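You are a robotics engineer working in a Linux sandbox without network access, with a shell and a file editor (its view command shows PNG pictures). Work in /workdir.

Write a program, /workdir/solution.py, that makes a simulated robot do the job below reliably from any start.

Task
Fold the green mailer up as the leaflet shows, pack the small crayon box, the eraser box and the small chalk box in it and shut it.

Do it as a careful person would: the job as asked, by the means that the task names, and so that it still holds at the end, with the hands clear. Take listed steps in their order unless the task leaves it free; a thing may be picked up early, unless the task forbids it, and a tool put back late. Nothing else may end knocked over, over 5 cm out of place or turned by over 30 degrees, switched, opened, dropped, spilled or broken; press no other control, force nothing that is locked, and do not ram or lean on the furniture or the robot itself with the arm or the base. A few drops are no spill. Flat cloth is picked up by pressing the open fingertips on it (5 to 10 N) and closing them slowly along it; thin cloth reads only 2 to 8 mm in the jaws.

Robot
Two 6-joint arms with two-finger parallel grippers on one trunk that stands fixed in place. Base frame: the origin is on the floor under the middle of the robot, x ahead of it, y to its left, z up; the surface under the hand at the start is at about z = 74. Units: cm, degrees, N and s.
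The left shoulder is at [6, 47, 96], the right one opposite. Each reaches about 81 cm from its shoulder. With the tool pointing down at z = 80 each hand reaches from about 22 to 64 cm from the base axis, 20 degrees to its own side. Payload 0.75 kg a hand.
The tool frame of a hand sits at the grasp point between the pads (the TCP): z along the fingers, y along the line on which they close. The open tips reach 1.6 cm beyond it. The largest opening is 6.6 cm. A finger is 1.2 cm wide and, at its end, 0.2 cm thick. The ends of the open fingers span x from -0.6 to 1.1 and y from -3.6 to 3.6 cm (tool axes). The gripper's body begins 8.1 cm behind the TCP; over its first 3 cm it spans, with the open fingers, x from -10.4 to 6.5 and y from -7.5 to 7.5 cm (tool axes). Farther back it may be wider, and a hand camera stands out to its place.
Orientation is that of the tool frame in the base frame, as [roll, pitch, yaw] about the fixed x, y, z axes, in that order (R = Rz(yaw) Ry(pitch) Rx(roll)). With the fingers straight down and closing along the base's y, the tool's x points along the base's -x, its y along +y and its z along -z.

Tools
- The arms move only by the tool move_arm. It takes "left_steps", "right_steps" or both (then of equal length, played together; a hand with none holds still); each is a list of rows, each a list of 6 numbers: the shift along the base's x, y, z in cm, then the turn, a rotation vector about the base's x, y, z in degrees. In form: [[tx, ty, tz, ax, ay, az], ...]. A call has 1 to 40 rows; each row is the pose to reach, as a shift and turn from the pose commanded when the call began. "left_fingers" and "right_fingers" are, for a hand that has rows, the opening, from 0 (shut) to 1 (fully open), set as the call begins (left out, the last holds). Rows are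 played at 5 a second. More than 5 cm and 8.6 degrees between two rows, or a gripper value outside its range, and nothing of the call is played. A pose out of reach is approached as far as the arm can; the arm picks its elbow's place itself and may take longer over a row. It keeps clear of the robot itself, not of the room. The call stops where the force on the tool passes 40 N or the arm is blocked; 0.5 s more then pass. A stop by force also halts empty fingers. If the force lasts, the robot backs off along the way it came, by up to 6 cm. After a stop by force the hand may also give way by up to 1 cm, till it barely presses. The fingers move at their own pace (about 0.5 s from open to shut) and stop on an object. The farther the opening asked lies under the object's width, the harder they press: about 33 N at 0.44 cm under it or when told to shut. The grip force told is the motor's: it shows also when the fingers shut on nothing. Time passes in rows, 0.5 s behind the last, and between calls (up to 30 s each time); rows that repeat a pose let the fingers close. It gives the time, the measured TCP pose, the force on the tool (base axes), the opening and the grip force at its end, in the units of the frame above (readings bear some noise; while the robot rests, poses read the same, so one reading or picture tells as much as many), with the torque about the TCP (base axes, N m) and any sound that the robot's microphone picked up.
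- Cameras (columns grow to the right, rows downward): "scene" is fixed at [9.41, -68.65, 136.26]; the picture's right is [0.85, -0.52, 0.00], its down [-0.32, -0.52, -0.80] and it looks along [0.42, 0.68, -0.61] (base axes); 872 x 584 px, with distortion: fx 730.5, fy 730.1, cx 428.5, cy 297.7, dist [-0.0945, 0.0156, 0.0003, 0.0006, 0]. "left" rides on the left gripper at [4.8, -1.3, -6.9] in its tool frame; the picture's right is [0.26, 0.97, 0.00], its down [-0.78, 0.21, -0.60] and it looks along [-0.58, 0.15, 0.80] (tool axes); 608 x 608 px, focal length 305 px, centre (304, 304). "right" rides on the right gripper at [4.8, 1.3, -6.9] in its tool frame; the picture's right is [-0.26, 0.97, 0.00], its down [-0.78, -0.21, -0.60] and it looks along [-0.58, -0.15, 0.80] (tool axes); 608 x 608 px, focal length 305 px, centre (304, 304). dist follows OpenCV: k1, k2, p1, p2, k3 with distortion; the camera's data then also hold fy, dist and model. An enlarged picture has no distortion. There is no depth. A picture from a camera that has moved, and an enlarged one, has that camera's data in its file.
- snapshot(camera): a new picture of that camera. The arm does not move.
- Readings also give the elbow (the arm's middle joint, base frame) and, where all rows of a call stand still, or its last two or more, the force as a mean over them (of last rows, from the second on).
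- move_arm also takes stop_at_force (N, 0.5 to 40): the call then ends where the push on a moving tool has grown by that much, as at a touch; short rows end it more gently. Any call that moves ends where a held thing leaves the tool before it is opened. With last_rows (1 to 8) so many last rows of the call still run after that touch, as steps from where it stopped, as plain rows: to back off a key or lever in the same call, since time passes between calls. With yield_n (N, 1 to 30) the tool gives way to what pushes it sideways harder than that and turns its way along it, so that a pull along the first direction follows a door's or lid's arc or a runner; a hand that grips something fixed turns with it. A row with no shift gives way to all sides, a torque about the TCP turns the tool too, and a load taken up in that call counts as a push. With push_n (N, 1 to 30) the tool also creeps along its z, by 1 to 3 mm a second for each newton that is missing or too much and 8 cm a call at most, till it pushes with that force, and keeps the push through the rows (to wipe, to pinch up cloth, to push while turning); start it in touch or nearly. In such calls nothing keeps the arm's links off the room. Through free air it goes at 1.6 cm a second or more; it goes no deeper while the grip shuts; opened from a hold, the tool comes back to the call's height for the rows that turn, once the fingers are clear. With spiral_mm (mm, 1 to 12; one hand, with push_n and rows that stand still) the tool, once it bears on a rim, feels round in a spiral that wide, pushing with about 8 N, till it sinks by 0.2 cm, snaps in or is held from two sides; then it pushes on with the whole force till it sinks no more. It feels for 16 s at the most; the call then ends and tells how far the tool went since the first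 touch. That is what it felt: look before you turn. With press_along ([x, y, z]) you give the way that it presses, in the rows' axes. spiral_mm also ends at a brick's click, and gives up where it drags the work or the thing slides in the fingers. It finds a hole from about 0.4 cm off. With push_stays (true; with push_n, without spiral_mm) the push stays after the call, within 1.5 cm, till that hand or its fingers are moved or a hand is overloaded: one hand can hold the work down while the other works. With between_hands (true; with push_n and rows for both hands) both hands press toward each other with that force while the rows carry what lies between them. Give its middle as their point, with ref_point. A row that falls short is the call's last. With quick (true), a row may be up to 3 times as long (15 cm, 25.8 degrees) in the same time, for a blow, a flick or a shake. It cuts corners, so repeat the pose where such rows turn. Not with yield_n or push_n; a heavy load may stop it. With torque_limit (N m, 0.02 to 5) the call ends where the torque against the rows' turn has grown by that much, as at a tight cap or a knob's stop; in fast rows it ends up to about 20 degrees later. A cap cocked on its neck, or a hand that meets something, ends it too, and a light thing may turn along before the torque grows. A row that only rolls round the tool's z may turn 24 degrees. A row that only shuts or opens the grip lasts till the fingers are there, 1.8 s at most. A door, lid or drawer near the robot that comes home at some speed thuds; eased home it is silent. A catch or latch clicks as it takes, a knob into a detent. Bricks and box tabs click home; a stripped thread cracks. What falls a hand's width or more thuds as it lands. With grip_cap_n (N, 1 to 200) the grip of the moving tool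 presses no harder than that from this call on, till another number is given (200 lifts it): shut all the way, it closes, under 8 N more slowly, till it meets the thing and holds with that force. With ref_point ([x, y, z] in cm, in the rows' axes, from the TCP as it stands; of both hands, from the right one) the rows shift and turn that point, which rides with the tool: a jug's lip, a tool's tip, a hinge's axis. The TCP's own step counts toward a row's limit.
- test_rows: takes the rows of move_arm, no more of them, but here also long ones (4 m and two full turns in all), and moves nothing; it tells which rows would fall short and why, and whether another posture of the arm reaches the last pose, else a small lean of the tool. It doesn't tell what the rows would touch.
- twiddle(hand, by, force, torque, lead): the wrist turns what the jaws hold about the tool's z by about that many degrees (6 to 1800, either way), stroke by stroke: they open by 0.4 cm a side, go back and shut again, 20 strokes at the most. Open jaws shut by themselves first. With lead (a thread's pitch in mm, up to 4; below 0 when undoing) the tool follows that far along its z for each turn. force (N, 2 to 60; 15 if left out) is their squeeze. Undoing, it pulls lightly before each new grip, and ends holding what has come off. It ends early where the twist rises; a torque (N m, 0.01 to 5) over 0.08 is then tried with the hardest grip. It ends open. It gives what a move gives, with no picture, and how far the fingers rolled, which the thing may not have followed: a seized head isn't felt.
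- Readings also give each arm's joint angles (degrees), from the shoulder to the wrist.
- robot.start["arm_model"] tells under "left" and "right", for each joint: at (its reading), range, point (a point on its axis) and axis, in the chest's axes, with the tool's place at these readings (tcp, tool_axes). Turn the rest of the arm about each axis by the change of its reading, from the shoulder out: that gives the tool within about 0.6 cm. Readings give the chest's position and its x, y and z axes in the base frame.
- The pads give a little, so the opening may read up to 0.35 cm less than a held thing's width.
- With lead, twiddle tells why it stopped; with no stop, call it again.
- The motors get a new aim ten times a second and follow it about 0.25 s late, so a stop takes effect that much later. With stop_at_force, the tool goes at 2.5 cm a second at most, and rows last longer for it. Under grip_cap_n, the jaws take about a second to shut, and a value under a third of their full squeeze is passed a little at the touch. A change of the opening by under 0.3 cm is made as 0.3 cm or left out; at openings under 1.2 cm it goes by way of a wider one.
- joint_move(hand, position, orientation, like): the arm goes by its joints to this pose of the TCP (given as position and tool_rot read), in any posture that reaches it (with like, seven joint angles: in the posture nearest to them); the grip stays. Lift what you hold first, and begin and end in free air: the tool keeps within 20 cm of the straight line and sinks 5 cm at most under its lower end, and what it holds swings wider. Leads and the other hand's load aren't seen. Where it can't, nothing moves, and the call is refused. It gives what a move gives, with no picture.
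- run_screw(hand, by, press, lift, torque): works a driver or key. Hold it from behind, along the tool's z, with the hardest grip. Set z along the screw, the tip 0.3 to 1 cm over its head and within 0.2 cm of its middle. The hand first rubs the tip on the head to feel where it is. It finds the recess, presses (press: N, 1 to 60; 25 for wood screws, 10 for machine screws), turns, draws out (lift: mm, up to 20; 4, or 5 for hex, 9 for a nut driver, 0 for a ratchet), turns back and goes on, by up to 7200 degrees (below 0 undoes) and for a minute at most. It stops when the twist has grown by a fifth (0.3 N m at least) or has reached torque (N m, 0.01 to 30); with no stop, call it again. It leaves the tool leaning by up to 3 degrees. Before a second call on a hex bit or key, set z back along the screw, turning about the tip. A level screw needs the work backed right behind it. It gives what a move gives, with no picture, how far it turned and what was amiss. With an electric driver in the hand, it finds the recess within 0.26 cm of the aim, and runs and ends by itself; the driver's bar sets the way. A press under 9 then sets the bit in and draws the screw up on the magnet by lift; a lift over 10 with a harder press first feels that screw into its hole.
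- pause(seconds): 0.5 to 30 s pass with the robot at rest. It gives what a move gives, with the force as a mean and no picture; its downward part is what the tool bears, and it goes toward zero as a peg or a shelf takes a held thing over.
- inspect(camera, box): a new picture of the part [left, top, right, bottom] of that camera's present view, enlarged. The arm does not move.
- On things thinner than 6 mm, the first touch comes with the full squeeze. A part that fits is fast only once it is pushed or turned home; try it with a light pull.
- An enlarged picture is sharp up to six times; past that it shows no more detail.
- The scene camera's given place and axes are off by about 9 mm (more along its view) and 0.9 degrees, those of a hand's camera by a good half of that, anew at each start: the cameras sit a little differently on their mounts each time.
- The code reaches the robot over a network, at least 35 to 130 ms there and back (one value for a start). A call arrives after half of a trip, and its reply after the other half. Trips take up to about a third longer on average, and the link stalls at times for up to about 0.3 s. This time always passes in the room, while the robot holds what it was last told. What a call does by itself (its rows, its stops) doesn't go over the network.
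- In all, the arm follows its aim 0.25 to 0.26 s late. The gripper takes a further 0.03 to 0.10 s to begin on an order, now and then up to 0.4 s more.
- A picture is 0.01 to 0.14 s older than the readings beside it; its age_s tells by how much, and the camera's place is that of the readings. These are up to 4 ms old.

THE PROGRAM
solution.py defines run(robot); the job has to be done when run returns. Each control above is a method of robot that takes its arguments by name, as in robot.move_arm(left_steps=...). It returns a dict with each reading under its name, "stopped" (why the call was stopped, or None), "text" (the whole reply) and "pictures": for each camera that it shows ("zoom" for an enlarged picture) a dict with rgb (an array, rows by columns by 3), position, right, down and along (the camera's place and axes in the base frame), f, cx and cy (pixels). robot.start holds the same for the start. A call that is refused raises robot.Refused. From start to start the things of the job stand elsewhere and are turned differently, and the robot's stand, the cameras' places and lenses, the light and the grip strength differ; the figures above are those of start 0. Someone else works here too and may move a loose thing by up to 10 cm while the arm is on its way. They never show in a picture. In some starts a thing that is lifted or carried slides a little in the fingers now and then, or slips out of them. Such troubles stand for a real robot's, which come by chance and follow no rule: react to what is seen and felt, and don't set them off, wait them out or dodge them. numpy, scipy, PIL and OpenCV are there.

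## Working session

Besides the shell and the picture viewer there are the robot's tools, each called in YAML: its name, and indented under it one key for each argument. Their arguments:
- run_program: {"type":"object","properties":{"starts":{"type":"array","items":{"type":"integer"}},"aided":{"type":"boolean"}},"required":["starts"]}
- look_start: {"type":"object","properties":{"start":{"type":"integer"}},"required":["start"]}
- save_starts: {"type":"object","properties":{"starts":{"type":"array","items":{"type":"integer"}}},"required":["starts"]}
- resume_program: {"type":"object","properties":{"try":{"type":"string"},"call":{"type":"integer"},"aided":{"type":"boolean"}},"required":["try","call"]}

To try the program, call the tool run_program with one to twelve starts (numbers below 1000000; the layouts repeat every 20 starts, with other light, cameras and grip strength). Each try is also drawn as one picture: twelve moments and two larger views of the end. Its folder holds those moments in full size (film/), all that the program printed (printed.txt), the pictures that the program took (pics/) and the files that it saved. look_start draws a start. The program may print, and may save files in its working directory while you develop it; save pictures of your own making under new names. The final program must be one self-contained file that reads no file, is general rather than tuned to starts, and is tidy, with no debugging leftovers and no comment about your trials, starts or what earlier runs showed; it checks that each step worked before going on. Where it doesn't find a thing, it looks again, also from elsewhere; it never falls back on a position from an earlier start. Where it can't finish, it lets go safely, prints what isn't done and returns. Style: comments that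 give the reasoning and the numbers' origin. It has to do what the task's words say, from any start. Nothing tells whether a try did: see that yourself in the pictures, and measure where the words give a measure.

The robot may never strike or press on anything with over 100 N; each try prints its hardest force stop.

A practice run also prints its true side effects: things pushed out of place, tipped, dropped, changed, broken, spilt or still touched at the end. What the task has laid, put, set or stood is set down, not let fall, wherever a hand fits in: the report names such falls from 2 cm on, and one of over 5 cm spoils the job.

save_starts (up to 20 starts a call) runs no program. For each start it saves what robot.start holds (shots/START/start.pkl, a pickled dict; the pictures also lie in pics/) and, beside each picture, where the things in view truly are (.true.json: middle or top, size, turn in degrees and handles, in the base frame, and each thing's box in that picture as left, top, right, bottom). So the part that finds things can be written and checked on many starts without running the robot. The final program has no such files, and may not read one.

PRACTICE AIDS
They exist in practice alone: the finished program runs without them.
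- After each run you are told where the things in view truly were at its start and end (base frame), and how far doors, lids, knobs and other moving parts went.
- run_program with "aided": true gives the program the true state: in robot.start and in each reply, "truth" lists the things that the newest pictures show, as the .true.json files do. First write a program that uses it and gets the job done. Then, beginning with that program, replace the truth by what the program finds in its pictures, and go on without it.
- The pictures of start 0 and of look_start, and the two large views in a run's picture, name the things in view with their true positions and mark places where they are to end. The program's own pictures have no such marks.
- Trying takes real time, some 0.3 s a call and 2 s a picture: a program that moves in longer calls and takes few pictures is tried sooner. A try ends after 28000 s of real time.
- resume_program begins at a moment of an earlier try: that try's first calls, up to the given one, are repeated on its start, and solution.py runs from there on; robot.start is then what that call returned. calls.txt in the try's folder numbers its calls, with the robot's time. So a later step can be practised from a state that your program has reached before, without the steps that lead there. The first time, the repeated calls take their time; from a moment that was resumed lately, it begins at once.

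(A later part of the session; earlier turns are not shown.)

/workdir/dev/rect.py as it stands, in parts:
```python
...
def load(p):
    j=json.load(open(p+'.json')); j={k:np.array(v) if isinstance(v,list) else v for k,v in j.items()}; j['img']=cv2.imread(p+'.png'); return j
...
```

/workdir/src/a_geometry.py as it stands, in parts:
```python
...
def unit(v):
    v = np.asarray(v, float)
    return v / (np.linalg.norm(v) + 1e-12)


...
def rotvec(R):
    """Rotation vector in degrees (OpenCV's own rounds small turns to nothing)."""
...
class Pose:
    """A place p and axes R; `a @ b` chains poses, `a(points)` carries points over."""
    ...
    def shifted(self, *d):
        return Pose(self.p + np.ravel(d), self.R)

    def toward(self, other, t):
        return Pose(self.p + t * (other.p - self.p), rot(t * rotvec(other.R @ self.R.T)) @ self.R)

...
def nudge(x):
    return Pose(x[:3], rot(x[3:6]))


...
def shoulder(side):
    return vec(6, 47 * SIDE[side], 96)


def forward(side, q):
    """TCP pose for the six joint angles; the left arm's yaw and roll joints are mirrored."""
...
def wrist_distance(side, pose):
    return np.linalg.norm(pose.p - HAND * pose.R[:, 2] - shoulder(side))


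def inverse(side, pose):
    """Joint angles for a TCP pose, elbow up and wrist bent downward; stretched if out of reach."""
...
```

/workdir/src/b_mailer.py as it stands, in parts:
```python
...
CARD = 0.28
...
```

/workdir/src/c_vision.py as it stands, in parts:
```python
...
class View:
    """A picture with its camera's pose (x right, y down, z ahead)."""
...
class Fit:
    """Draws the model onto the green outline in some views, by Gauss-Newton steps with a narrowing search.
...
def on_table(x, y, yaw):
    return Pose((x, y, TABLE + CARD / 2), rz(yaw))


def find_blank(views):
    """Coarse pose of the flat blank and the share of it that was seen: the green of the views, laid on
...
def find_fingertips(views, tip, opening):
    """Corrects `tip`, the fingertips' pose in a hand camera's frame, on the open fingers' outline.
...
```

```bash
cd /workdir; cat src/c_vision.py; cat src/d_hands.py
```

```text
from b_mailer import *

# ----------------------------------------------------------------------------------------------
# Pictures
# ----------------------------------------------------------------------------------------------


class View:
    """A picture with its camera's pose (x right, y down, z ahead)."""

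    def __init__(self, picture):
        u, _, v = np.linalg.svd(np.array([picture["right"], picture["down"], picture["along"]], float).T)
        self.pose = Pose(picture["position"], u @ v)
        self.f = vec(picture["f"], picture.get("fy", picture["f"]))
        self.centre = vec(picture["cx"], picture["cy"]) - 0.5
        self.dist = picture.get("dist")
        self.rgb = np.asarray(picture["rgb"])
        # The log ratio of green to the larger other colour is about 0.4 on the card and about 0 on
        # the table in any light; the 12 grey levels keep the grain of dark parts out of it.
        soft = cv2.GaussianBlur(self.rgb.astype(np.float32), (0, 0), 0.7)
        self.green = np.log((soft[..., 1] + 12) / (np.maximum(soft[..., 0], soft[..., 2]) + 12))
        self.bright = soft.max(2)
        self.not_green = self.rgb[..., ::2].mean(2, dtype=np.float32)

    def depth(self, points):
        return (points - self.pose.p) @ self.pose.R[:, 2]

    def project(self, points):
        d = (points - self.pose.p) @ self.pose.R
        xy = d[..., :2] / np.maximum(d[..., 2:], 1e-3)
        if self.dist is not None:
            r2 = np.minimum(np.sum(xy * xy, -1, keepdims=True), 1.5)
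            xy = xy * (1 + self.dist[0] * r2 + self.dist[1] * r2 * r2)
        return xy * self.f + self.centre

    def shows(self, points, rim=4):
        uv = self.project(points)
        size = vec(*self.rgb.shape[1::-1])
        return (self.depth(points) > 2) & np.all((uv > rim) & (uv < size - 1 - rim), -1)


def sample(image, uv, outside=0.0):
    return map_coordinates(image, [uv[..., 1], uv[..., 0]], order=1, cval=outside)


def sharpest_rise(image, uv, normal, offset):
    """Sub-pixel place of the rise in `image` within 2.5 px of the offset along the normal."""
    e = np.arange(-2.5, 2.6, 0.5)
    profile = sample(image, uv[:, None] + (offset[:, None] + e)[..., None] * normal[:, None])
    rise = np.maximum(np.diff(profile, axis=1), 0) ** 2 + 1e-6
    return offset + rise @ (e[1:] - 0.25) / rise.sum(1)


def contour(view, poses):
    """Points on the panels' edges as the view sees them: panel, place, pixel, outward normal in the
    picture, and how far along the ray just outside of the edge another panel lies (1 = at the edge)."""
    panel = EDGES[:, 0].astype(int)
    R = np.array([poses[n].R for n in NAMES])[panel]
    P = np.einsum("nij,nj->ni", R[:, :, :2], EDGES[:, 1:3]) + np.array([poses[n].p for n in NAMES])[panel]
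    along = np.einsum("nij,nj->ni", R[:, :, :2], EDGES[:, 3:5])
    out = np.cross(along, P - view.pose.p)
    out *= (np.sign(np.sum(out * np.cross(along, R[:, :, 2]), 1)) / np.linalg.norm(out, axis=1))[:, None]
    P = P + R[:, :, 2] * (CARD / 2 * np.sign(np.sum(out * R[:, :, 2], 1)))[:, None]
    seen = view.shows(P)
    panel, P, along, out = panel[seen], P[seen], along[seen], out[seen]
    uv = view.project(P)
    normal = (view.project(P + 0.01 * along) - uv)[:, ::-1] * [1, -1]
    outward = np.sign(np.sum(normal * (view.project(P + 0.01 * out) - uv), 1))
    normal *= (outward / (np.linalg.norm(normal, axis=1) + 1e-12))[:, None]
    hits = ray_hits(poses, view.pose.p, P + 0.3 * out - view.pose.p)
    hits[np.arange(len(P)), panel] = np.inf
    return panel, P, uv, normal, hits.min(1, initial=np.inf)


def seek_outline(view, uv, normal, reach):
    """Offsets along the normals to where green gives way to something lit that is not green.
    Dark things don't count: they may be a finger in front of the card."""
    step = 0.5 if reach < 8 else 1.0
    s = np.arange(-reach - 4, reach + 4.01, step)
    k = int(3 / step)
    line = uv[:, None] + s[None, :, None] * normal[:, None]
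    green, bright = sample(view.green, line), sample(view.bright, line)
    card = np.cumsum(np.clip((green - 0.1) / 0.15, 0, 1), 1)
    behind = np.cumsum(np.clip((0.25 - green) / 0.15, 0, 1) * np.clip((bright - 45) / 25, 0, 1), 1)
    j = np.arange(k, len(s) - k - 1)
    score = np.minimum(card[:, j] - card[:, j - k], behind[:, j + k] - behind[:, j]) / k
    best = np.argmax(score - 0.3 * np.abs(s[j]) / reach, 1)
    found = score[np.arange(len(uv)), best] > 0.6
    return sharpest_rise(view.not_green, uv, normal, s[j][best] + step / 2), found


class Fit:
    """Draws the model onto the green outline in some views, by Gauss-Newton steps with a narrowing search.
    Unknown are the mailer's pose, a correction of each camera and the named creases; the `doubt`s
    are their standard deviations beforehand (cm, degrees)."""

    def __init__(self, views, pose, angles, doubt, camera_doubt, crease_doubt=None, reaches=(24, 16, 10, 6, 4, 3)):
        self.views, self.pose, self.angles = views, pose, dict(angles)
        self.creases = list(crease_doubt or {})
        spread = np.r_[doubt, np.tile(np.repeat(camera_doubt, 3), len(views)), [crease_doubt[n] for n in self.creases]]
        prior = np.diag(1 / spread ** 2)
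        x = np.zeros(len(spread))
        for reach in reaches:
            J, r, self.panel, self.expected = self.measure(reach)
            scale = max(0.7, reach / 5)
            dx = np.zeros(len(x))
            for widen in (3, 2, 1, 1, 1):
                # Neighbouring edge points share their errors, so each counts as twice as noisy.
                w = 1 / (1 + ((r - J @ dx) / (scale * widen)) ** 2) / (2 * scale) ** 2
                information = (J * w[:, None]).T @ J + prior
                dx = np.linalg.solve(information, J.T @ (w * r) - prior @ x)
            x += dx
            self.apply(dx)
        self.covariance = np.linalg.inv(information)
        self.panel = self.panel[np.abs(r - J @ dx) < 1.5]
        self.support = len(self.panel)
        sd = np.sqrt(np.diag(self.covariance))
        self.pose_sd = sd[:6]
        self.crease_sd = dict(zip(self.creases, sd[len(sd) - len(self.creases):]))

    def measure(self, reach):
        poses = {n: self.pose @ p for n, p in folded(self.angles).items()}
        first_crease = 6 + 6 * len(self.views)
        rows, offsets, panels, expected = [], [], [], 0
        for k, view in enumerate(self.views):
            panel, P, uv, normal, behind = contour(view, poses)
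            offset, found = seek_outline(view, uv, normal, reach)
            use = found & np.isinf(behind)
            expected += np.isinf(behind).sum()
            panel, P, uv, normal = panel[use], P[use], uv[use], normal[use]
            G = np.stack([np.sum((view.project(P + 0.01 * e) - uv) * normal, 1) / 0.01 for e in np.eye(3)], 1)
            J = np.zeros((len(P), first_crease + len(self.creases)))
            J[:, :6] = np.c_[G, np.radians(np.cross(P - self.pose.p, G))]
            J[:, 6 + 6 * k:12 + 6 * k] = -np.c_[G, np.radians(np.cross(P - view.pose.p, G))]
            for i, name in enumerate(self.creases):
                swing = np.cross(poses[name].R @ PANELS[name]["axis"], P - poses[name](PANELS[name]["pivot"]))
                J[:, first_crease + i] = CARRIED[panel, NAMES.index(name)] * np.radians(np.sum(swing * G, 1))
            rows.append(J)
            offsets.append(offset[use])
            panels.append(panel)
        return np.vstack(rows), np.concatenate(offsets), np.concatenate(panels), expected

    def apply(self, dx):
        def moved(pose, d):
            return Pose(pose.p + d[:3], rot(d[3:6]) @ pose.R)

        self.pose = moved(self.pose, dx)
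        for k, view in enumerate(self.views):
            view.pose = moved(view.pose, dx[6 + 6 * k:])
        for name, d in zip(self.creases, dx[6 + 6 * len(self.views):]):
            self.angles[name] = self.angles.get(name, 0.0) + d


def on_table(x, y, yaw):
    return Pose((x, y, TABLE + CARD / 2), rz(yaw))


def find_blank(views):
    """Coarse pose of the flat blank and the share of it that was seen: the green of the views, laid on
    a 0.5 cm map of the table, is matched with the die cut at every 4 degrees."""
    cell, x0, y0, half = 0.5, -15.0, -85.0, 56
    Y, X = np.meshgrid(np.arange(y0, 75, cell), np.arange(x0, 100, cell))
    P = np.stack([X, Y, np.full_like(X, TABLE + CARD)], -1)
    vote, seen = np.zeros(X.shape), np.zeros(X.shape)
    for view in views:
        uv, shown = view.project(P), view.shows(P)
        card = shown & (sample(view.green, uv) > 0.22)
        bare = shown & ~card & (sample(view.bright, uv) > 70)
        vote += 1.0 * card - 1.0 * bare
        seen += card
    vote = np.clip(vote, -1, 1).astype(np.float32)
    best = (-np.inf,)
    for yaw in range(-180, 180, 4):
        shape = np.zeros((2 * half + 1, 2 * half + 1), np.uint8)
        for panel in PANELS.values():
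            corners = (panel["outline"] @ rz(yaw)[:2, :2].T / cell + half)[:, ::-1]
            cv2.fillPoly(shape, [np.round(corners * 16).astype(np.int32)], 1, shift=4)
        rim = cv2.dilate(shape, np.ones((9, 9), np.uint8)) - shape
        _, score, _, (j, i) = cv2.minMaxLoc(cv2.matchTemplate(vote, shape - np.float32(0.5) * rim, cv2.TM_CCORR))
        if score > best[0]:
            share = np.mean(seen[i:i + len(shape), j:j + len(shape)][shape > 0] > 0)
            best = (score, on_table(x0 + (i + half) * cell, y0 + (j + half) * cell, yaw), share)
    return best[1:]


def find_fingertips(views, tip, opening):
    """Corrects `tip`, the fingertips' pose in a hand camera's frame, on the open fingers' outline.
    The fingers are what stays dark in all views while the room behind them changes."""
    view = views[0]
    image = np.max([v.bright for v in views], 0)
    t = np.linspace(0.15, 0.9, 14)[:, None]
    points, along, middle = [], [], []
    for s in (-1, 1):
        # Outline edges of a finger, triangulated from pictures at several openings: the 1 cm wide
        # end, and the first 2 cm of the inner far edge and of the outer near edge.
        for a, b in (((0.5, 0, 0), (-0.5, 0, 0)), ((-0.5, 0, 0), (-1.28, 0.21, -2)), ((0.46, 0.09, 0), (0.83, 0.94, -2))):
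            a, b = ((vec(*c) + [0, opening / 2, 0]) * [1, s, 1] for c in (a, b))
            points.append(a + t * (b - a))
            along.append(np.tile(unit(b - a), (len(t), 1)))
            middle.append(np.tile(vec(0, s * (opening / 2 + 0.3), -1.2), (len(t), 1)))
    points, along, middle = np.vstack(points), np.vstack(along), np.vstack(middle)

    def pixels(pose, P):
        d = pose(P)
        return d[:, :2] / d[:, 2:] * view.f + view.centre

    x = np.zeros(6)
    for reach in (45, 25, 12, 5, 3):
        pose = tip @ nudge(x)
        uv = pixels(pose, points)
        normal = (pixels(pose, points + 0.01 * along) - uv)[:, ::-1] * [1, -1]
        normal *= (np.sign(np.sum(normal * (uv - pixels(pose, middle)), 1)) / np.linalg.norm(normal, axis=1))[:, None]
        s = np.arange(-reach - 3, reach + 3.1)
        lit = np.clip((sample(image, uv[:, None] + s[None, :, None] * normal[:, None]) - 45) / 40, 0, 1)
        rise = lit[:, 4:] - lit[:, :-4]
        best = np.argmax(rise - 0.3 * np.abs(s[2:-2]) / reach, 1)
        found = rise[np.arange(len(uv)), best] > 0.5
        edge = uv + sharpest_rise(image, uv, normal, s[2:-2][best])[:, None] * normal

        def misfit(x):
            off = np.sum((pixels(tip @ nudge(x), points) - edge) * normal, 1)[found]
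            return np.r_[off / max(1.0, reach / 5), x[:3] / 1.0, x[3:] / 0.4]

        result = least_squares(misfit, x, loss="soft_l1")
        x = result.x
    return tip @ nudge(x), np.sum(np.abs(result.fun[:-6]) < 1.5) / len(points)
from c_vision import *

# ----------------------------------------------------------------------------------------------
# The hands: where they truly are, and how to get them where they should be
# ----------------------------------------------------------------------------------------------
# All planning is done for the "tip" pose: the tool's axes, with the origin in the middle between
# the very ends of the fingers.

NOMINAL_TIP = Pose((0.2, 0, 1.6))

# Standard deviations of what differs anew at each start: joint zeros (degrees), the arm's foot and
# the camera's mount (cm, degrees).
ERROR_SPREAD = np.r_[[1.0, 1.0, 1.0, 2.5, 2.5, 3.0], [0.6] * 3, [0.4] * 3, [0.6] * 3, [0.6] * 3]


class Hand:
    def __init__(self, side, reply):
        self.side = side
        self.errors = np.zeros(len(ERROR_SPREAD))
        self.take(reply)
        self.command = self.reading
        self.mount = self.reading.inv() @ View(reply["pictures"][side]).pose
        self.tip_in_camera = self.mount.inv() @ NOMINAL_TIP
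        self.aim = self.tip
        self.play = vec(0.33, 0.65, 0.55, 0.25, 0.3, 0.3)

    def take(self, reply):
        roll, pitch, yaw = reply[self.side + "_tool_rot"]
        self.reading = Pose(reply[self.side + "_position"], rz(yaw) @ ry(pitch) @ rx(roll))
        self.joints = inverse(self.side, self.reading)
        self.opening = reply[self.side + "_grip_width"]
        self.force = vec(*reply.get(self.side + "_mean force", reply[self.side + "_force"]))

    def foot(self, errors):
        at = Pose(shoulder(self.side))
        return at @ nudge(errors[6:12]) @ at.inv()

    def camera_at(self, joints, errors=None):
        e = self.errors if errors is None else errors
        return self.foot(e) @ forward(self.side, joints + e[:6]) @ self.mount @ nudge(e[12:])

    @property
    def tip(self):
        return self.camera_at(self.joints) @ self.tip_in_camera

    def joints_for(self, tip):
        tool = self.mount @ nudge(self.errors[12:]) @ self.tip_in_camera
        return inverse(self.side, self.foot(self.errors).inv() @ tip @ tool.inv()) - self.errors[:6]

    def commands(self, tips):
        """The poses to command so that the tip goes through `tips`. Friction makes each joint trail its
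        command by a nearly fixed angle, so the command leads by that much the way the joint is going."""
        before = self.joints_for(self.aim)
        lead = np.clip((inverse(self.side, self.command) - before) / self.play, -1, 1)
        poses = []
        for tip in tips:
            q = self.joints_for(tip)
            lead = np.clip(lead + (q - before) / 0.12, -1, 1)
            poses.append(forward(self.side, q + lead * self.play))
            before = q
        return poses


def calibrate(hands, sightings, blank):
    """Least squares for both arms' errors and the blank's pose. A sighting is (side, joint readings,
    the camera's pose over the blank as the picture gives it, weights of that pose)."""
    n = len(ERROR_SPREAD)
    sides = list(hands)

    def split(x):
        return {s: x[3 + i * n:3 + (i + 1) * n] for i, s in enumerate(sides)}

    def misfit(x):
        errors, over = split(x), on_table(*x[:3]).inv()
        out = [e / ERROR_SPREAD for e in errors.values()]
        for side, joints, seen, weights in sightings:
            camera = over @ hands[side].camera_at(joints, errors[side])
            out.append(weights @ np.r_[camera.p - seen.p, rotvec(camera.R @ seen.R.T)])
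        return np.concatenate(out)

    start = np.r_[blank.p[:2], blank.yaw, np.concatenate([hands[s].errors for s in sides])]
    result = least_squares(misfit, start, loss="soft_l1", f_scale=2.0, max_nfev=25)
    for side, errors in split(result.x).items():
        hands[side].errors = errors
    return on_table(*result.x[:3]), result.fun[2 * n:].reshape(-1, 6)
```

```bash
cd /workdir; cat solution.py; cat dev/lib0.py; ls runs runs/005_start2 runs/005_start2/pics | head -80; cat dev/mont.py
```

```text
import sys; sys.path.insert(0,'/workdir/dev')
from lib0 import *
from kin import *
def run(robot):
    g=Rig(robot); out=open('o.txt','w')
    P={'right':(np.array([36,-18,80.]),Rx(20)@DOWN),'left':(np.array([36,2,80.]),Rx(-25)@DOWN)}
    def rep(t):
        s=t.ljust(16)
        for h in ('right','left'):
            p,R=g.read(h); q=np.array(g.last[h+'_joint angles'])
            s+=f"| {p-g.cmd[h][0]} {np.delete(q-ik(h,*g.cmd[h])[0],2).round(1)} F{np.array(g.last[h+'_force']).round(0)}"
        print(s,file=out,flush=True)
    def to(d,t,**kw):
        g.go(**{h:(P[h][0]+d,P[h][1]) for h in P},**kw); rep(t)
    to([0,0,0],'in',left_fingers=0,right_fingers=0)
    g.note(robot.pause(seconds=2)); rep('pause')
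    for a in range(3):
        e=np.eye(3)[a]
        for k in (2,0,-2,0,0.2,0.4,0.2,0,-0.2,-0.4,-0.8): to(e*k,f'{"xyz"[a]} {k}',step=1)
    to([0,0,-3],'down',step=1)
    for z in (-4,-4.5,-5,-5.5,-6,-6.5,-5,-4): to([0,0,z],f'press {z}',step=0.5)
    to([0,0,0],'up'); to([0,0,-8],'stop8',step=0.5,stop_at_force=8); print(g.last['text'],file=out)
    g.cmd={h:g.read(h) for h in P}
    to([0,0,0],'up'); to([0,0,-2],'dn')
import numpy as np, pickle
from scipy.spatial.transform import Rotation as Rot
np.set_printoptions(precision=2,suppress=True,linewidth=200)
def rv(v): return Rot.from_rotvec(np.radians(v)).as_matrix()
def lg(R): return np.degrees(Rot.from_matrix(R).as_rotvec())
def rpy(a): return Rot.from_euler('xyz',a,degrees=True).as_matrix()
DOWN=np.diag([-1.,1,-1])
def Rz(a): return rv([0,0,a])
def Ry(a): return rv([0,a,0])
def Rx(a): return rv([a,0,0])
class Rig:
    def __init__(s,robot):
        s.r=robot; s.last=robot.start; s.log=[]
        s.cmd={h:s.read(h) for h in ('left','right')}
    def read(s,h): return np.array(s.last[h+'_position'],float), rpy(s.last[h+'_tool_rot'])
    def note(s,r,**kw):
        if 'left_position' in r: s.last=r
        s.log.append(dict(r={k:v for k,v in r.items() if k!='pictures'},cmd={h:(p.copy(),R.copy()) for h,(p,R) in s.cmd.items()},
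             pics={c:{k:v for k,v in p.items() if k!='rgb'} for c,p in r.get('pictures',{}).items()},**kw))
        pickle.dump(s.log,open('log.pkl','wb'))
        return r
    def go(s,left=None,right=None,step=4.,turn=8.,hold=0,**kw):
        tg={h:t for h,t in (('left',left),('right',right)) if t is not None}
        n=1
        for h,(p,R) in tg.items():
            p0,R0=s.cmd[h]; n=max(n,int(np.ceil(np.linalg.norm(np.array(p)-p0)/step)),int(np.ceil(np.linalg.norm(lg(R@R0.T))/turn)))
        a={}
        for h,(p,R) in tg.items():
            p0,R0=s.cmd[h]; d=np.r_[np.array(p)-p0,lg(R@R0.T)]
            a[h+'_steps']=[(d*min(1,(i+1)/n)).tolist() for i in range(n+hold)]
        r=s.r.move_arm(**a,**kw)
        for h,(p,R) in tg.items(): s.cmd[h]=(np.array(p,float),R)
        s.note(r,kw=kw)
        if r['stopped']: print('STOP',r['stopped'])
        return r
    def snap(s,c,box=None):
        r=s.r.snapshot(camera=c) if box is None else s.r.inspect(camera=c,box=box)
        s.note(r,cam=c); return r
    def show(s,h):
        p,R=s.read(h); print(h,'read',p,'err',p-s.cmd[h][0],lg(R@s.cmd[h][1].T),'F',s.last[h+'_force'],'w',s.last[h+'_grip_width'],'q',s.last[h+'_joint angles'])
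runs:
002_start0
003_start0
004_start4
005_start17
005_start2
006_start17
007_start2

runs/005_start2:
calls.txt
film
film.png
log.pkl
pics
printed.txt
solution.py

runs/005_start2/pics:
000_left.json
000_left.png
000_right.json
000_right.png
000_scene.json
000_scene.png
003_right.json
003_right.png
005_right.json
005_right.png
008_right.json
008_right.png
010_right.json
010_right.png
012_right.json
012_right.png
015_right.json
015_right.png
017_right.json
017_right.png
019_right.json
019_right.png
022_right.json
022_right.png
024_right.json
024_right.png
026_right.json
026_right.png
029_right.json
029_right.png
031_right.json
031_right.png
033_right.json
033_right.png
036_right.json
036_right.png
040_left.json
040_left.png
042_left.json
042_left.png
044_left.json
044_left.png
047_left.json
047_left.png
049_left.json
049_left.png
051_left.json
051_left.png
054_left.json
054_left.png
056_left.json
056_left.png
058_left.json
058_left.png
061_left.json
061_left.png
063_left.json
063_left.png
065_left.json
065_left.png
067_left.json
import sys,cv2,numpy as np,glob
def mont(files,out,cols=3,w=600):
    ims=[]
    for f in files:
        i=cv2.imread(f) if isinstance(f,str) else f
        i=cv2.resize(i,(w,int(w*i.shape[0]/i.shape[1])),interpolation=cv2.INTER_AREA)
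        if isinstance(f,str): cv2.putText(i,f.split('/')[-1][:-4],(4,16),0,0.55,(0,255,255),2)
        ims.append(i)
    rows=[]
    for k in range(0,len(ims),cols):
        r=ims[k:k+cols]; h=max(i.shape[0] for i in r)
        r=[cv2.copyMakeBorder(i,0,h-i.shape[0],0,0,0) for i in r]+[np.zeros((h,w,3),np.uint8)]*(cols-len(r))
        rows.append(np.hstack(r))
    cv2.imwrite(out,np.vstack(rows))
if __name__=='__main__':
    cols,w=int(sys.argv[1]),int(sys.argv[2]); mont(sys.argv[3:],'/workdir/pics/m.png',cols,w)
```

```bash
cd /workdir; ls pics start0/pics; cat dev/model.py | sed -n 1,200p; cat runs/005_start2/solution.py
```

```text
pics:
all_right.png
all_scene.png
m.png
rect.png

start0/pics:
000_left.json
000_left.png
000_right.json
000_right.png
000_scene.json
000_scene.png
import numpy as np, cv2
from lib0 import *
T=0.28
def _sym(h): return h+[(-x,y) for x,y in h[::-1]]
def _panels():
    P={}
    def add(n,par,piv,ax,poly): P[n]=dict(parent=par,pivot=np.array([*piv,0.]),axis=np.array([*ax,0.]),poly=np.array(poly,float))
    add('base',None,(0,0),(1,0),_sym([(9.3,-5.15),(9.3,5.15)]))
    add('front','base',(0,-5.15),(-1,0),_sym([(0,-9.78),(0.6,-9.93),(1.0,-10.35),(1.12,-10.84),(9.0,-10.84),(9.0,-5.15)])[1:])
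    add('back','base',(0,5.15),(1,0),_sym([(9.0,5.15),(9.0,10.96)]))
    add('lid','back',(0,10.96),(1,0),_sym([(8.26,10.96),(8.26,20.93)]))
    add('tuck','lid',(0,20.93),(1,0),_sym([(7.78,20.93),(7.78,23.9),(7.62,24.7),(7.2,25.38),(6.48,25.9),(5.65,26.07)]))
    for n,s in (('L',-1),('R',1)):
        def side(name,par,x,poly): add(name+n,par,(s*x,0),(0,-s),[(s*a,b) for a,b in poly])
        ear=[(9.0,5.47),(13.33,5.47),(13.73,5.9),(13.73,9.08),(11.27,10.52),(9.0,10.66)]
        side('earF','front',9.0,[(a,-b) for a,b in ear]); side('earB','back',9.0,ear)
        side('outer','base',9.3,[(9.3,-5.15),(10,-5.27),(15.14,-5.27),(15.14,5.27),(10,5.27),(9.3,5.15)])
        side('top','outer'+n,15.14,[(15.14,-4.85),(15.81,-4.83),(15.81,4.83),(15.14,4.85)])
        side('inner','top'+n,15.81,[(15.81,-4.83),(21.35,-4.54),(21.35,4.54),(15.81,4.83)])
        side('wing','lid',8.26,[(8.26,11.24),(9.0,11.33),(9.82,11.67),(10.56,12.18),(11.51,13.11),(12.56,14.51),(13.14,15.47),(13.14,18.5),(8.26,20.25)])
    for p in P.values():
        a=p['poly']
        if np.sum(a[:,0]*np.roll(a[:,1],-1)-a[:,1]*np.roll(a[:,0],-1))<0: p['poly']=a[::-1]
    return P
PANELS=_panels(); NAMES=list(PANELS); IDX={n:i for i,n in enumerate(NAMES)}
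def frames(ang):
    """flat coordinates -> mailer coordinates, for each panel"""
    F={}
    for n,p in PANELS.items():
        if p['parent'] is None: F[n]=(np.eye(3),np.zeros(3)); continue
        R0,t0=F[p['parent']]; R=rv(p['axis']*ang.get(n,0.))
        F[n]=(R0@R,t0+R0@(p['pivot']-R@p['pivot']))
    return F
def inside(poly,xy):
    x,y=xy[:,0:1],xy[:,1:2]; a=poly; b=np.roll(poly,-1,0)
    c=((a[:,1]>y)!=(b[:,1]>y))&(x<(b[:,0]-a[:,0])*(y-a[:,1])/(b[:,1]-a[:,1]+1e-12)+a[:,0])
    return c.sum(1)%2==1
def cast(F,o,d):
    """depth along rays o+s*d to each panel"""
    S=np.full((len(d),len(NAMES)),np.inf)
    for i,n in enumerate(NAMES):
        R,t=F[n]; oo=(o-t)@R; dd=d@R
        s=-oo[2]/np.where(np.abs(dd[:,2])<1e-9,1e-9,dd[:,2]); q=oo[:2]+s[:,None]*dd[:,:2]
        m=(s>0)&inside(PANELS[n]['poly'],q); S[m,i]=s[m]
    return S
def _samples(step=0.45):
    out=[]
    for i,n in enumerate(NAMES):
        a=PANELS[n]['poly']
        for p,q in zip(a,np.roll(a,-1,0)):
            L=np.linalg.norm(q-p); k=int(round(L/step)); t=(q-p)/L
            for j in range(k): out.append([i,*(p+(q-p)*(j+.5)/k),*t])
    return np.array(out)
SAMP=_samples()
def project(c,P):
    d=(P-c['p'])@c['R']; z=np.maximum(d[...,2],1e-3); x=d[...,0]/z; y=d[...,1]/z
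    if c.get('dist') is not None:
        k1,k2,p1,p2,k3=c['dist']; r2=np.minimum(x*x+y*y,1.5); k=1+k1*r2+k2*r2*r2
        x,y=x*k+2*p1*x*y+p2*(r2+2*x*x),y*k+p1*(r2+2*y*y)+2*p2*x*y
    return np.stack([x*c['f']+c['cx']-.5,y*c['fy']+c['cy']-.5],-1)
def camera(pic):
    R=np.array([pic['right'],pic['down'],pic['along']],float).T; u,_,v=np.linalg.svd(R)
    return dict(p=np.array(pic['position'],float),R=u@v,f=pic['f'],fy=pic.get('fy',pic['f']),cx=pic['cx'],cy=pic['cy'],dist=pic.get('dist'),rgb=pic.get('rgb'))
def loadcam(path):
    import json
    j=json.load(open(path+'.json')); j['rgb']=cv2.imread(path+'.png')[...,::-1].copy(); return camera(j)
def to_mailer(c,pm,Rm): return {**c,'p':(c['p']-pm)@Rm,'R':Rm.T@c['R']}
def draw(c,ang,img=None,col=(0,0,255),k=1):
    """c in mailer coordinates"""
    if img is None: img=cv2.resize(c['rgb'][...,::-1].copy(),None,fx=k,fy=k,interpolation=cv2.INTER_CUBIC)
    F=frames(ang); S=_samples(0.2); P=np.zeros((len(S),3))
    for i,n in enumerate(NAMES):
        m=S[:,0]==i; R,t=F[n]; P[m]=np.c_[S[m,1:3],np.zeros(m.sum())]@R.T+t
    D=cast(F,c['p'],P-c['p']); vis=D.min(1)>0.99
    for (u,v),w,z in zip(project(c,P),vis,(P-c['p'])@c['R'][:,2]):
        if w and z>1 and abs(u)<5000 and abs(v)<5000: cv2.circle(img,(int(round((u+.5)*k-.5)),int(round((v+.5)*k-.5))),1 if k>1 else 0,col,-1)
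    return img
import sys; sys.path.insert(0,'/workdir/dev')
from lib0 import *
from kin import *
from rect import proj
def run(robot):
    g=Rig(robot)
    c=np.array([t for t in robot.start['truth'] if t['name']=='green mailer'][0]['centre'])
    sc=robot.start['pictures']['scene']
    def zoom(P,half=60):
        u,v=proj(sc,np.array(P,float)); u=np.clip(u,half*1.5,872-half*1.5); v=np.clip(v,half,584-half)
        g.snap('scene',[int(u-half*1.5),int(v-half),int(u+half*1.5),int(v+half)])
    park={'left':([30,35,105],DOWN),'right':([25,-45,105],DOWN)}
    for h,o in (('right','left'),('left','right')):
        g.go(**{o:park[o]})
        s=SIDE[h]
        seq=[(0,0,0,26),(0,0,0,18),(0,0,0,12),(-45,0,0,16),(-90,0,0,16),(-90,30,0,16),(-45,30,-20,16),(0,30,-20,16),(0,50,0,14),(0,30,25,16),(45,20,20,16),(90,20,0,16),(90,0,0,16),(45,0,0,22),(0,0,0,18)]
        for yaw,lean,pitch,z in seq:
            if h=='left': lean+=15
            R=Rx(-s*lean)@Ry(-pitch)@Rz(s*yaw)@DOWN
            d=R@[-0.35,0,0.93]; p=c-d/abs(d[2])*z
            while ik(h,p,R)[1]>58.5: p=p+[-0.3,s*1.0,0]
            p[0]=max(p[0],26)
            g.go(**{h:(p,R)},hold=1); g.show(h); g.snap(h)
    g.go(left=park['left'])
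    for R,p,f in ((Rx(65)@Rz(90)@DOWN,[36,-10,84],1),(Rx(65)@Rz(90)@DOWN,[36,-10,84],0),(Rx(65)@Rz(0)@DOWN,[36,-10,84],0),(Ry(-60)@DOWN,[48,-22,84],0),(Ry(-60)@DOWN,[48,-22,84],1)):
        g.go(right=(p,R),right_fingers=f,hold=3); g.show('right'); zoom(np.array(p)-6*R[:,2],90); g.snap('right')
```

look_start:
  start: 2

```text
clock: 0.0
left_position: [39.91, 25.3, 103.67]
left_tool_rot: [179.4, -1.0, 179.9]
left_force: [0.3, 0.3, -0.5]
left_wrist_torque: [0.04, 0.04, -0.01]
left_grip_width: 6.61
left_gripper_force: 0.0
left_joint angles: [32.6, 9.2, 0.0, 82.7, 0.0, 89.3, 32.5]
left_elbow: [15.01, 41.2, 124.7]
right_position: [27.96, -6.99, 94.43]
right_tool_rot: [-178.9, -0.6, -179.8]
right_force: [0.4, -0.8, -0.6]
right_wrist_torque: [0.02, 0.03, -0.03]
right_grip_width: 6.61
right_gripper_force: 0.1
right_joint angles: [61.2, 22.4, 0.0, 81.3, 0.0, 77.6, 61.0]
right_elbow: [14.08, -32.19, 121.51]
chest position: [0.0, -0.0, 96.01]
chest axes: [[1.0, 0.0, 0.0], [0.0, 1.0, 0.0], [0.0, 0.0, 1.0]]
pictures: runs/008_start2/pics/000_scene.png, runs/008_start2/pics/000_right.png, runs/008_start2/pics/000_left.png
```

View /workdir/runs/008_start2/pics/000_scene.png

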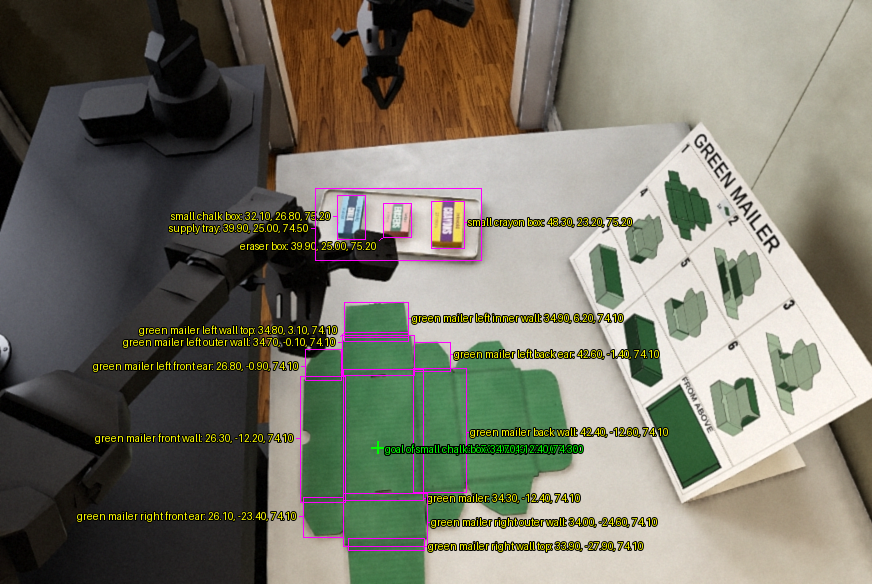

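```bash
cd /workdir; python3 -c "
import json
for t in json.load(open('shots/2/pics/000_scene.true.json')) if isinstance(json.load(open('shots/2/pics/000_scene.true.json')),list) else json.load(open('shots/2/pics/000_scene.true.json')).items(): print(t)
" | cut -c1-420
```

```text
('time_s', 0.0)
('things', [{'name': 'green mailer', 'centre': [34.3, -12.4, 74.1], 'size': [18.6, 10.3, 0.3], 'yaw': -92.0, 'tilt': 0, 'foot_top_z': [74.0, 74.3], 'box': [343, 369, 423, 500]}, {'name': 'small crayon box', 'centre': [48.3, 23.2, 75.2], 'size': [9.0, 5.0, 1.7], 'yaw': -99.0, 'tilt': 0, 'foot_top_z': [74.4, 76.1], 'box': [431, 201, 464, 248]}, {'name': 'green mailer inside', 'top': [34.7, -12.4, 74.3], 'size': [14.2, 
```

```bash
cd /workdir; cat > src/d_hands.py <<'EOF'
from c_vision import *

# ----------------------------------------------------------------------------------------------
# The hands: where they truly are, and how to get them where they should be
# ----------------------------------------------------------------------------------------------
# All planning is done for the "tip" pose: the tool's axes, with the origin in the middle between
# the very ends of the fingers.

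NOMINAL_TIP = Pose((0.2, 0, 1.6))

# Standard deviations of what differs anew at each start: joint zeros (degrees), the arm's foot and
# the camera's mount (cm, degrees).
ERROR_SPREAD = np.r_[[1.0, 1.0, 1.0, 2.5, 2.5, 3.0], [0.6] * 3, [0.4] * 3, [0.6] * 3, [0.6] * 3]


class Hand:
    """Friction makes each joint trail its command by a nearly fixed angle, its `play`, and the arm's
    weight adds a `bias`. Both are learnt from the readings, and the command leads by that much."""

    def __init__(self, side, reply):
        self.side = side
        self.errors = np.zeros(len(ERROR_SPREAD))
        self.take(reply)
        self.command = self.reading
        self.mount = self.reading.inv() @ View(reply["pictures"][side]).pose
        self.tip_in_camera = self.mount.inv() @ NOMINAL_TIP
        self.aim = self.tip
        self.lead = np.zeros(6)
        self.bias, self.play = np.zeros(6), vec(0.33, 0.7, 0.58, 0.27, 0.28, 0.27)
        self.doubt = np.tile(np.diag([0.7, 0.12]) ** 2, (6, 1, 1))

    def take(self, reply):
        roll, pitch, yaw = reply[self.side + "_tool_rot"]
        self.reading = Pose(reply[self.side + "_position"], rz(yaw) @ ry(pitch) @ rx(roll))
        self.joints = inverse(self.side, self.reading)
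        self.opening = reply[self.side + "_grip_width"]
        self.force = vec(*reply.get(self.side + "_mean force", reply[self.side + "_force"]))

    def foot(self, errors):
        at = Pose(shoulder(self.side))
        return at @ nudge(errors[6:12]) @ at.inv()

    def camera_at(self, joints, errors=None):
        e = self.errors if errors is None else errors
        return self.foot(e) @ forward(self.side, joints + e[:6]) @ self.mount @ nudge(e[12:])

    @property
    def tip(self):
        return self.camera_at(self.joints) @ self.tip_in_camera

    def tool_for(self, tip):
        return self.foot(self.errors).inv() @ tip @ (self.mount @ nudge(self.errors[12:]) @ self.tip_in_camera).inv()

    def joints_for(self, tip):
        return inverse(self.side, self.tool_for(tip)) - self.errors[:6]

    def reaches(self, tip):
        """Short of the stretched elbow (60.6 cm), of the straight wrist and of the rolls' stops."""
        q = self.joints_for(tip)
        return wrist_distance(self.side, self.tool_for(tip)) < 59 and 12 < q[4] < 122 and max(abs(q[3]), abs(q[5])) < 170

    def rows(self, tips):
        """The rows of a call that takes the tip through `tips`, which count as commanded from now on."""
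        before, first, rows = self.joints_for(self.aim), self.command, []
        for tip in tips:
            q = self.joints_for(tip)
            self.lead = np.clip(self.lead + (q - before) / 0.08, -1, 1)
            self.command = forward(self.side, q + self.bias + self.lead * self.play)
            rows.append([*map(float, self.command.p - first.p), *map(float, rotvec(self.command.R @ first.R.T))])
            before = q
        way = sum(Pose.gap(self.aim, tips[-1]) * vec(1, 0.3))
        self.doubt += np.diag([0.006 * way + 0.01, 0.003 * way]) ** 2
        self.aim = tips[-1]
        return rows

    def learn(self):
        """At rest in free air: a Kalman step for each joint that is being dragged along."""
        lag = inverse(self.side, self.command) - self.joints
        for j in np.flatnonzero(np.abs(self.lead) == 1):
            h = vec(1, self.lead[j])
            gain = self.doubt[j] @ h / (h @ self.doubt[j] @ h + 0.04 ** 2)
            db, dp = gain * (lag[j] - self.bias[j] - self.lead[j] * self.play[j])
            self.bias[j] += db
            self.play[j] = np.clip(self.play[j] + dp, 0.1, 1.2)
            self.doubt[j] -= np.outer(gain, h @ self.doubt[j])
        self.lead = np.where(np.abs(self.lead) == 1, self.lead, np.clip((lag - self.bias) / self.play, -1, 1))
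        self.aim = self.tip

    def halted(self):
        """After a stop the command is anchored anew, about where the hand has got to."""
        self.command, self.aim = self.reading, self.tip
        self.lead = np.zeros(6)
        self.doubt[:, 0, 0] += 0.7 ** 2


def calibrate(hands, sightings, blank):
    """Least squares for both arms' errors and the blank's pose. A sighting is (side, joint readings,
    the camera's pose over the blank as the picture gives it, weights of that pose)."""
    n = len(ERROR_SPREAD)
    sides = list(hands)

    def split(x):
        return {s: x[3 + i * n:3 + (i + 1) * n] for i, s in enumerate(sides)}

    def misfit(x):
        errors, over = split(x), on_table(*x[:3]).inv()
        out = [e / ERROR_SPREAD for e in errors.values()]
        for side, joints, seen, weights in sightings:
            camera = over @ hands[side].camera_at(joints, errors[side])
            out.append(weights @ np.r_[camera.p - seen.p, rotvec(camera.R @ seen.R.T)])
        return np.concatenate(out)

    start = np.r_[blank.p[:2], blank.yaw, np.concatenate([hands[s].errors for s in sides])]
    result = least_squares(misfit, start, loss="soft_l1", f_scale=2.0, max_nfev=25)
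    for side, errors in split(result.x).items():
        hands[side].errors = errors
    return on_table(*result.x[:3]), result.fun[2 * n:].reshape(-1, 6)
EOF
cat > src/e_rig.py <<'EOF'
from d_hands import *

# ----------------------------------------------------------------------------------------------
# Moving and looking
# ----------------------------------------------------------------------------------------------


class Trouble(Exception):
    """A step did not work."""


def attitude(along, camera_side):
    """Tool axes with the fingers pointing `along` and the hand's camera toward `camera_side`."""
    z = unit(along)
    x = unit(np.asarray(camera_side, float) - z * (z @ np.asarray(camera_side, float)))
    return np.c_[x, np.cross(z, x), z]


class Rig:
    def __init__(self, robot):
        self.robot = robot
        self.hands = {side: Hand(side, robot.start) for side in SIDE}

    def call(self, name, **arguments):
        reply = getattr(self.robot, name)(**arguments)
        if "left_position" in reply:
            for hand in self.hands.values():
                hand.take(reply)
        return reply

    def move(self, paths, fingers=None, step=3.5, free=False, rest=0, **options):
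        """Takes the hands' tips through their waypoints ({side: [poses]}, equally many) at `step` cm a
        row, then lets `rest` rows pass. `free` says that they end touching nothing. False if stopped."""
        paths = {s: [self.hands[s].aim] + (p if isinstance(p, list) else [p]) for s, p in paths.items()}
        tips = {s: [] for s in paths}
        for k in range(1, len(next(iter(paths.values())))):
            gaps = np.max([p[k - 1].gap(p[k]) for p in paths.values()], 0)
            n = max(1, int(np.ceil(max(gaps[0] / step, gaps[1] / min(6.5, 5 * step)) - 1e-3)))
            for s, p in paths.items():
                tips[s] += [p[k - 1].toward(p[k], (i + 1) / n) for i in range(n)]
        tips = {s: t + t[-1:] * rest for s, t in tips.items()}
        grips = {s + "_fingers": float(np.clip(w / FULL_OPENING, 0, 1)) for s, w in (fingers or {}).items()}
        for i in range(0, len(next(iter(tips.values()))), 40):
            rows = {s + "_steps": self.hands[s].rows(t[i:i + 40]) for s, t in tips.items()}
            if self.call("move_arm", **rows, **grips, **options)["stopped"]:
                for s in paths:
                    self.hands[s].halted()
                return False
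        for s in paths if free is True else free or ():
            self.hands[s].learn()
        return True

    def settle(self, goals, within=0.08, **options):
        """Moves in free air, and corrects till the readings put each tip that near its goal."""
        for _ in range(4):
            if not self.move(goals, free=True, **options):
                return False
            goals = {s: p[-1] if isinstance(p, list) else p for s, p in goals.items()}
            goals = {s: p for s, p in goals.items() if self.hands[s].tip.gap(p)[0] > within}
            options = {}
            if not goals:
                break
        return True

    def view(self, camera):
        view = View(self.call("snapshot", camera=camera)["pictures"][camera])
        if camera in self.hands:
            hand = self.hands[camera]
            view.pose = hand.camera_at(hand.joints)
        return view
EOF
cat > src/f_survey.py <<'EOF'
from e_rig import *

# ----------------------------------------------------------------------------------------------
# Finding the blank, and learning the arms' errors on it
# ----------------------------------------------------------------------------------------------

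FLAT_DOUBT = (2, 2, 0.01, 0.01, 0.01, 3)


def park(side):
    """High up and out of the other arm's way."""
    return Pose((27, 33 * SIDE[side], 102), DOWN)


def survey_poses(hand, centre):
    """Views of the blank that work all three wrist joints: (turn about the vertical, lean toward the
    hand's own side, lean toward the robot, height)."""
    s = SIDE[hand.side]
    for turn, lean, back, height in ((0, 10, 0, 22), (-45, 15, -15, 15), (-90, 30, 0, 14), (-20, 50, -10, 12),
                                     (0, 30, 25, 14), (45, 25, 10, 12), (90, 25, 0, 14), (30, 15, -15, 17)):
        for more in range(0, 40, 3):
            R = rx(-s * min(lean + more, 55)) @ ry(-back) @ rz(s * turn) @ DOWN
            sight = R @ (-0.35, 0, 0.93)
            p = centre + sight / sight[2] * height + (0, 0.4 * s * more, 0)
            pose = Pose((np.clip(p[0], 27, 44), *p[1:]), R)
            if hand.reaches(pose):
                yield pose
                break


def sight_blank(view, blank, doubt):
    """The camera's pose over the blank, and its weights; None if too little of the outline fits."""
    fit = Fit([view], blank, {}, [1e-3] * 6, doubt, reaches=(48, 32, 24, 16, 10, 6, 4, 3) if doubt[1] > 1 else (16, 10, 6, 4, 3))
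    if fit.support < max(60, 0.4 * fit.expected):
        return None
    turn = np.kron(np.eye(2), blank.R.T)
    # What the arm's model leaves unexplained is about 0.05 cm and 0.1 degrees.
    covariance = turn @ fit.covariance[6:12, 6:12] @ turn.T + np.diag([0.05] * 3 + [0.1] * 3) ** 2
    return blank.inv() @ view.pose, np.linalg.inv(np.linalg.cholesky(covariance))


def survey(rig):
    """Returns the blank's pose; the hands then know their errors."""
    rig.move({s: [rig.hands[s].aim.shifted(0, 0, max(0, 100 - rig.hands[s].aim.p[2])), park(s)] for s in SIDE},
             fingers=dict.fromkeys(SIDE, FULL_OPENING), step=4.2, free=True)
    views = [View(p) for p in rig.robot.start["pictures"].values()] + [rig.view("scene")]
    blank, share = find_blank(views)
    if share < 0.5:
        raise Trouble("the flat mailer was not found")
    sightings = []
    for side in ("right", "left"):
        hand, views = rig.hands[side], []
        for pose in list(survey_poses(hand, blank((0, 4, 0)))):
            rig.move({side: pose}, step=4.2, free=True, rest=1)
            views.append(rig.view(side))
            known = sum(s[0] == side for s in sightings)
            seen = sight_blank(views[-1], blank, (2, 4) if known < 3 else (0.7, 1))
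            if seen:
                sightings.append((side, hand.joints, *seen))
                blank, misfit = calibrate(rig.hands, sightings, blank)
            hand.aim = hand.tip
        hand.tip_in_camera, share = find_fingertips(views, hand.tip_in_camera, hand.opening)
        hand.aim = hand.tip
        log(side, "views", len(views), sum(s[0] == side for s in sightings), "fingers", share, hand.tip_in_camera.p, "errors", hand.errors)
        rig.move({side: park(side)}, step=4.2, free=True)
    log("blank", blank.p, blank.yaw, "misfit", np.sqrt(np.mean(misfit ** 2, 1)))
    return blank
EOF
cat > dev/dv.py <<'EOF'
"""dev harness: logging, state pickles for resume"""
import sys, pickle, os, builtins, time, glob
import numpy as np
sys.path.insert(0,'/workdir/src')
np.set_printoptions(precision=2,suppress=True,linewidth=220)
_f=None
def log(*a):
    global _f
    if _f is None: _f=open('log.txt','a')
    print(f'[{Dev.n}]',*[f'{x:.2f}' if isinstance(x,(float,np.floating)) else x for x in a],file=_f,flush=True)
builtins.log=log
class Dev:
    n=0; obj=None; truth=None; last=None
    def __init__(s,robot,n=0):
        s._r=robot; s.start=robot.start; s.Refused=robot.Refused; Dev.n=n; Dev.obj=None
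        global _f; _f=None
        os.makedirs('st',exist_ok=True); Dev.truth=robot.start.get('truth')
    def save(s):
        if Dev.obj is not None: pickle.dump(Dev.obj,open(f'st/{Dev.n}.pkl','wb'))
    def __reduce__(s): return (type(None),())
    def __getattr__(s,name):
        f=getattr(s._r,name)
        def g(**kw):
            if not os.path.exists(f'st/{Dev.n}.pkl'): s.save()
            r=f(**kw); Dev.n+=1
            if 'truth' in r: Dev.truth=r['truth']
            if 'left_position' in r: Dev.last=r
            if r.get('stopped'): log('STOPPED',r['stopped'])
            with open('texts.txt','a') as t: t.write(f'--- {Dev.n} {name} { {k:v for k,v in kw.items() if "steps" not in k} }\n{r.get("text")}\n')
            return r
        return g
def load(run,n):
    d=glob.glob(f'/workdir/runs/{run}*')[0]
    return pickle.load(open(f'{d}/st/{n}.pkl','rb'))
def tangles():
    return ' '.join(f"{t['name'].replace('green mailer ','').replace('left','L').replace('right','R')}={t['now']}" for t in Dev.truth or [] if 'now' in t)
def tget(name):
    for t in Dev.truth or []:
        if t['name']==name: return t
EOF
cat > solution.py <<'EOF'
import sys; sys.path.insert(0,'/workdir/dev')
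from dv import *
from f_survey import *
def run(robot):
    robot=Dev(robot); rig=Rig(robot); Dev.obj=rig
    rig.blank=survey(rig)
    log('truth',tget('green mailer'))
    robot.save()
    for side,spot,lean in (('right',(0,-2),15),('left',(-6,0),30)):
        h=rig.hands[side]; s=SIDE[side]
        R=rx(-s*lean)@DOWN; p=rig.blank((*spot,CARD/2))
        rig.settle({side:Pose(p+(0,0,6),R)},fingers={side:0}); log(side,'above',h.tip.p-p,h.bias,h.play)
        for z in (1.0,0.6,0.4,0.2,0,-0.2,-0.4,-0.6,-0.8):
            rig.move({side:Pose(p+(0,0,z),R)},step=1.5,free=z>0.5,rest=2); log(side,z,h.tip.p-p,h.force)
        rig.move({side:[Pose(p+(0,0,6),R),park(side)]},free=True)
EOF
python3 - <<'EOF'
import sys; sys.path.insert(0,'/workdir/dev')
import os; os.chdir('/tmp')
from dv import *
from f_survey import *
import pickle
st=pickle.load(open('/workdir/shots/2/start.pkl','rb'))
for s in SIDE:
    h=Hand(s,st)
    for c in ((38,-12,74),(40,-27,74),(33,-5,74)):
        ps=list(survey_poses(h,vec(*c))); print(s,c,len(ps)); 
    for p in ps: print(p.p,h.joints_for(p).round(0))
EOF
```

```text
left (38, -12, 74) 8
left (40, -27, 74) 8
left (33, -5, 74) 8
[27.   -1.12 96.  ] [64. 28. 67.  4. 76. 64.]
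[33.03  3.46 89.  ] [49. 34. 73. 22. 73. -4.]
[33.   12.06 88.  ] [ 42.  12. 114.  36.  39. -73.]
[29.35 13.49 86.  ] [ 32.  15. 126.  76.  49. -51.]
[27.    3.08 88.  ] [ 71.  13. 115. -44.  21. 115.]
[27.57 -3.06 86.  ] [ 66.  26.  94.   1.  33. 113.]
[33.   -3.93 88.  ] [ 57.  33.  77.  18.  50. 138.]
[32.1  -3.56 91.  ] [55. 44. 50. 21. 83. 81.]
right (38, -12, 74) 8
right (40, -27, 74) 8
right (33, -5, 74) 8
[27.   -8.88 96.  ] [58. 10. 94.  6. 68. 57.]
[ 33.03 -13.46  89.  ] [ 41.  21.  95.  23.  68. -15.]
[ 33.   -22.06  88.  ] [ 28.   2. 127.  40.  43. -90.]
[ 29.35 -23.49  86.  ] [ 15.  10. 135.  67.  58. -60.]
[ 27.   -13.08  88.  ] [ 63.  -1. 135. -51.  13. 117.]
[27.57 -6.94 86.  ] [ 60.  12. 116.   8.  25. 101.]
[33.   -6.07 88.  ] [ 50.  19. 101.  24.  43. 125.]
[32.1  -6.44 91.  ] [48. 27. 81. 22. 73. 69.]
```

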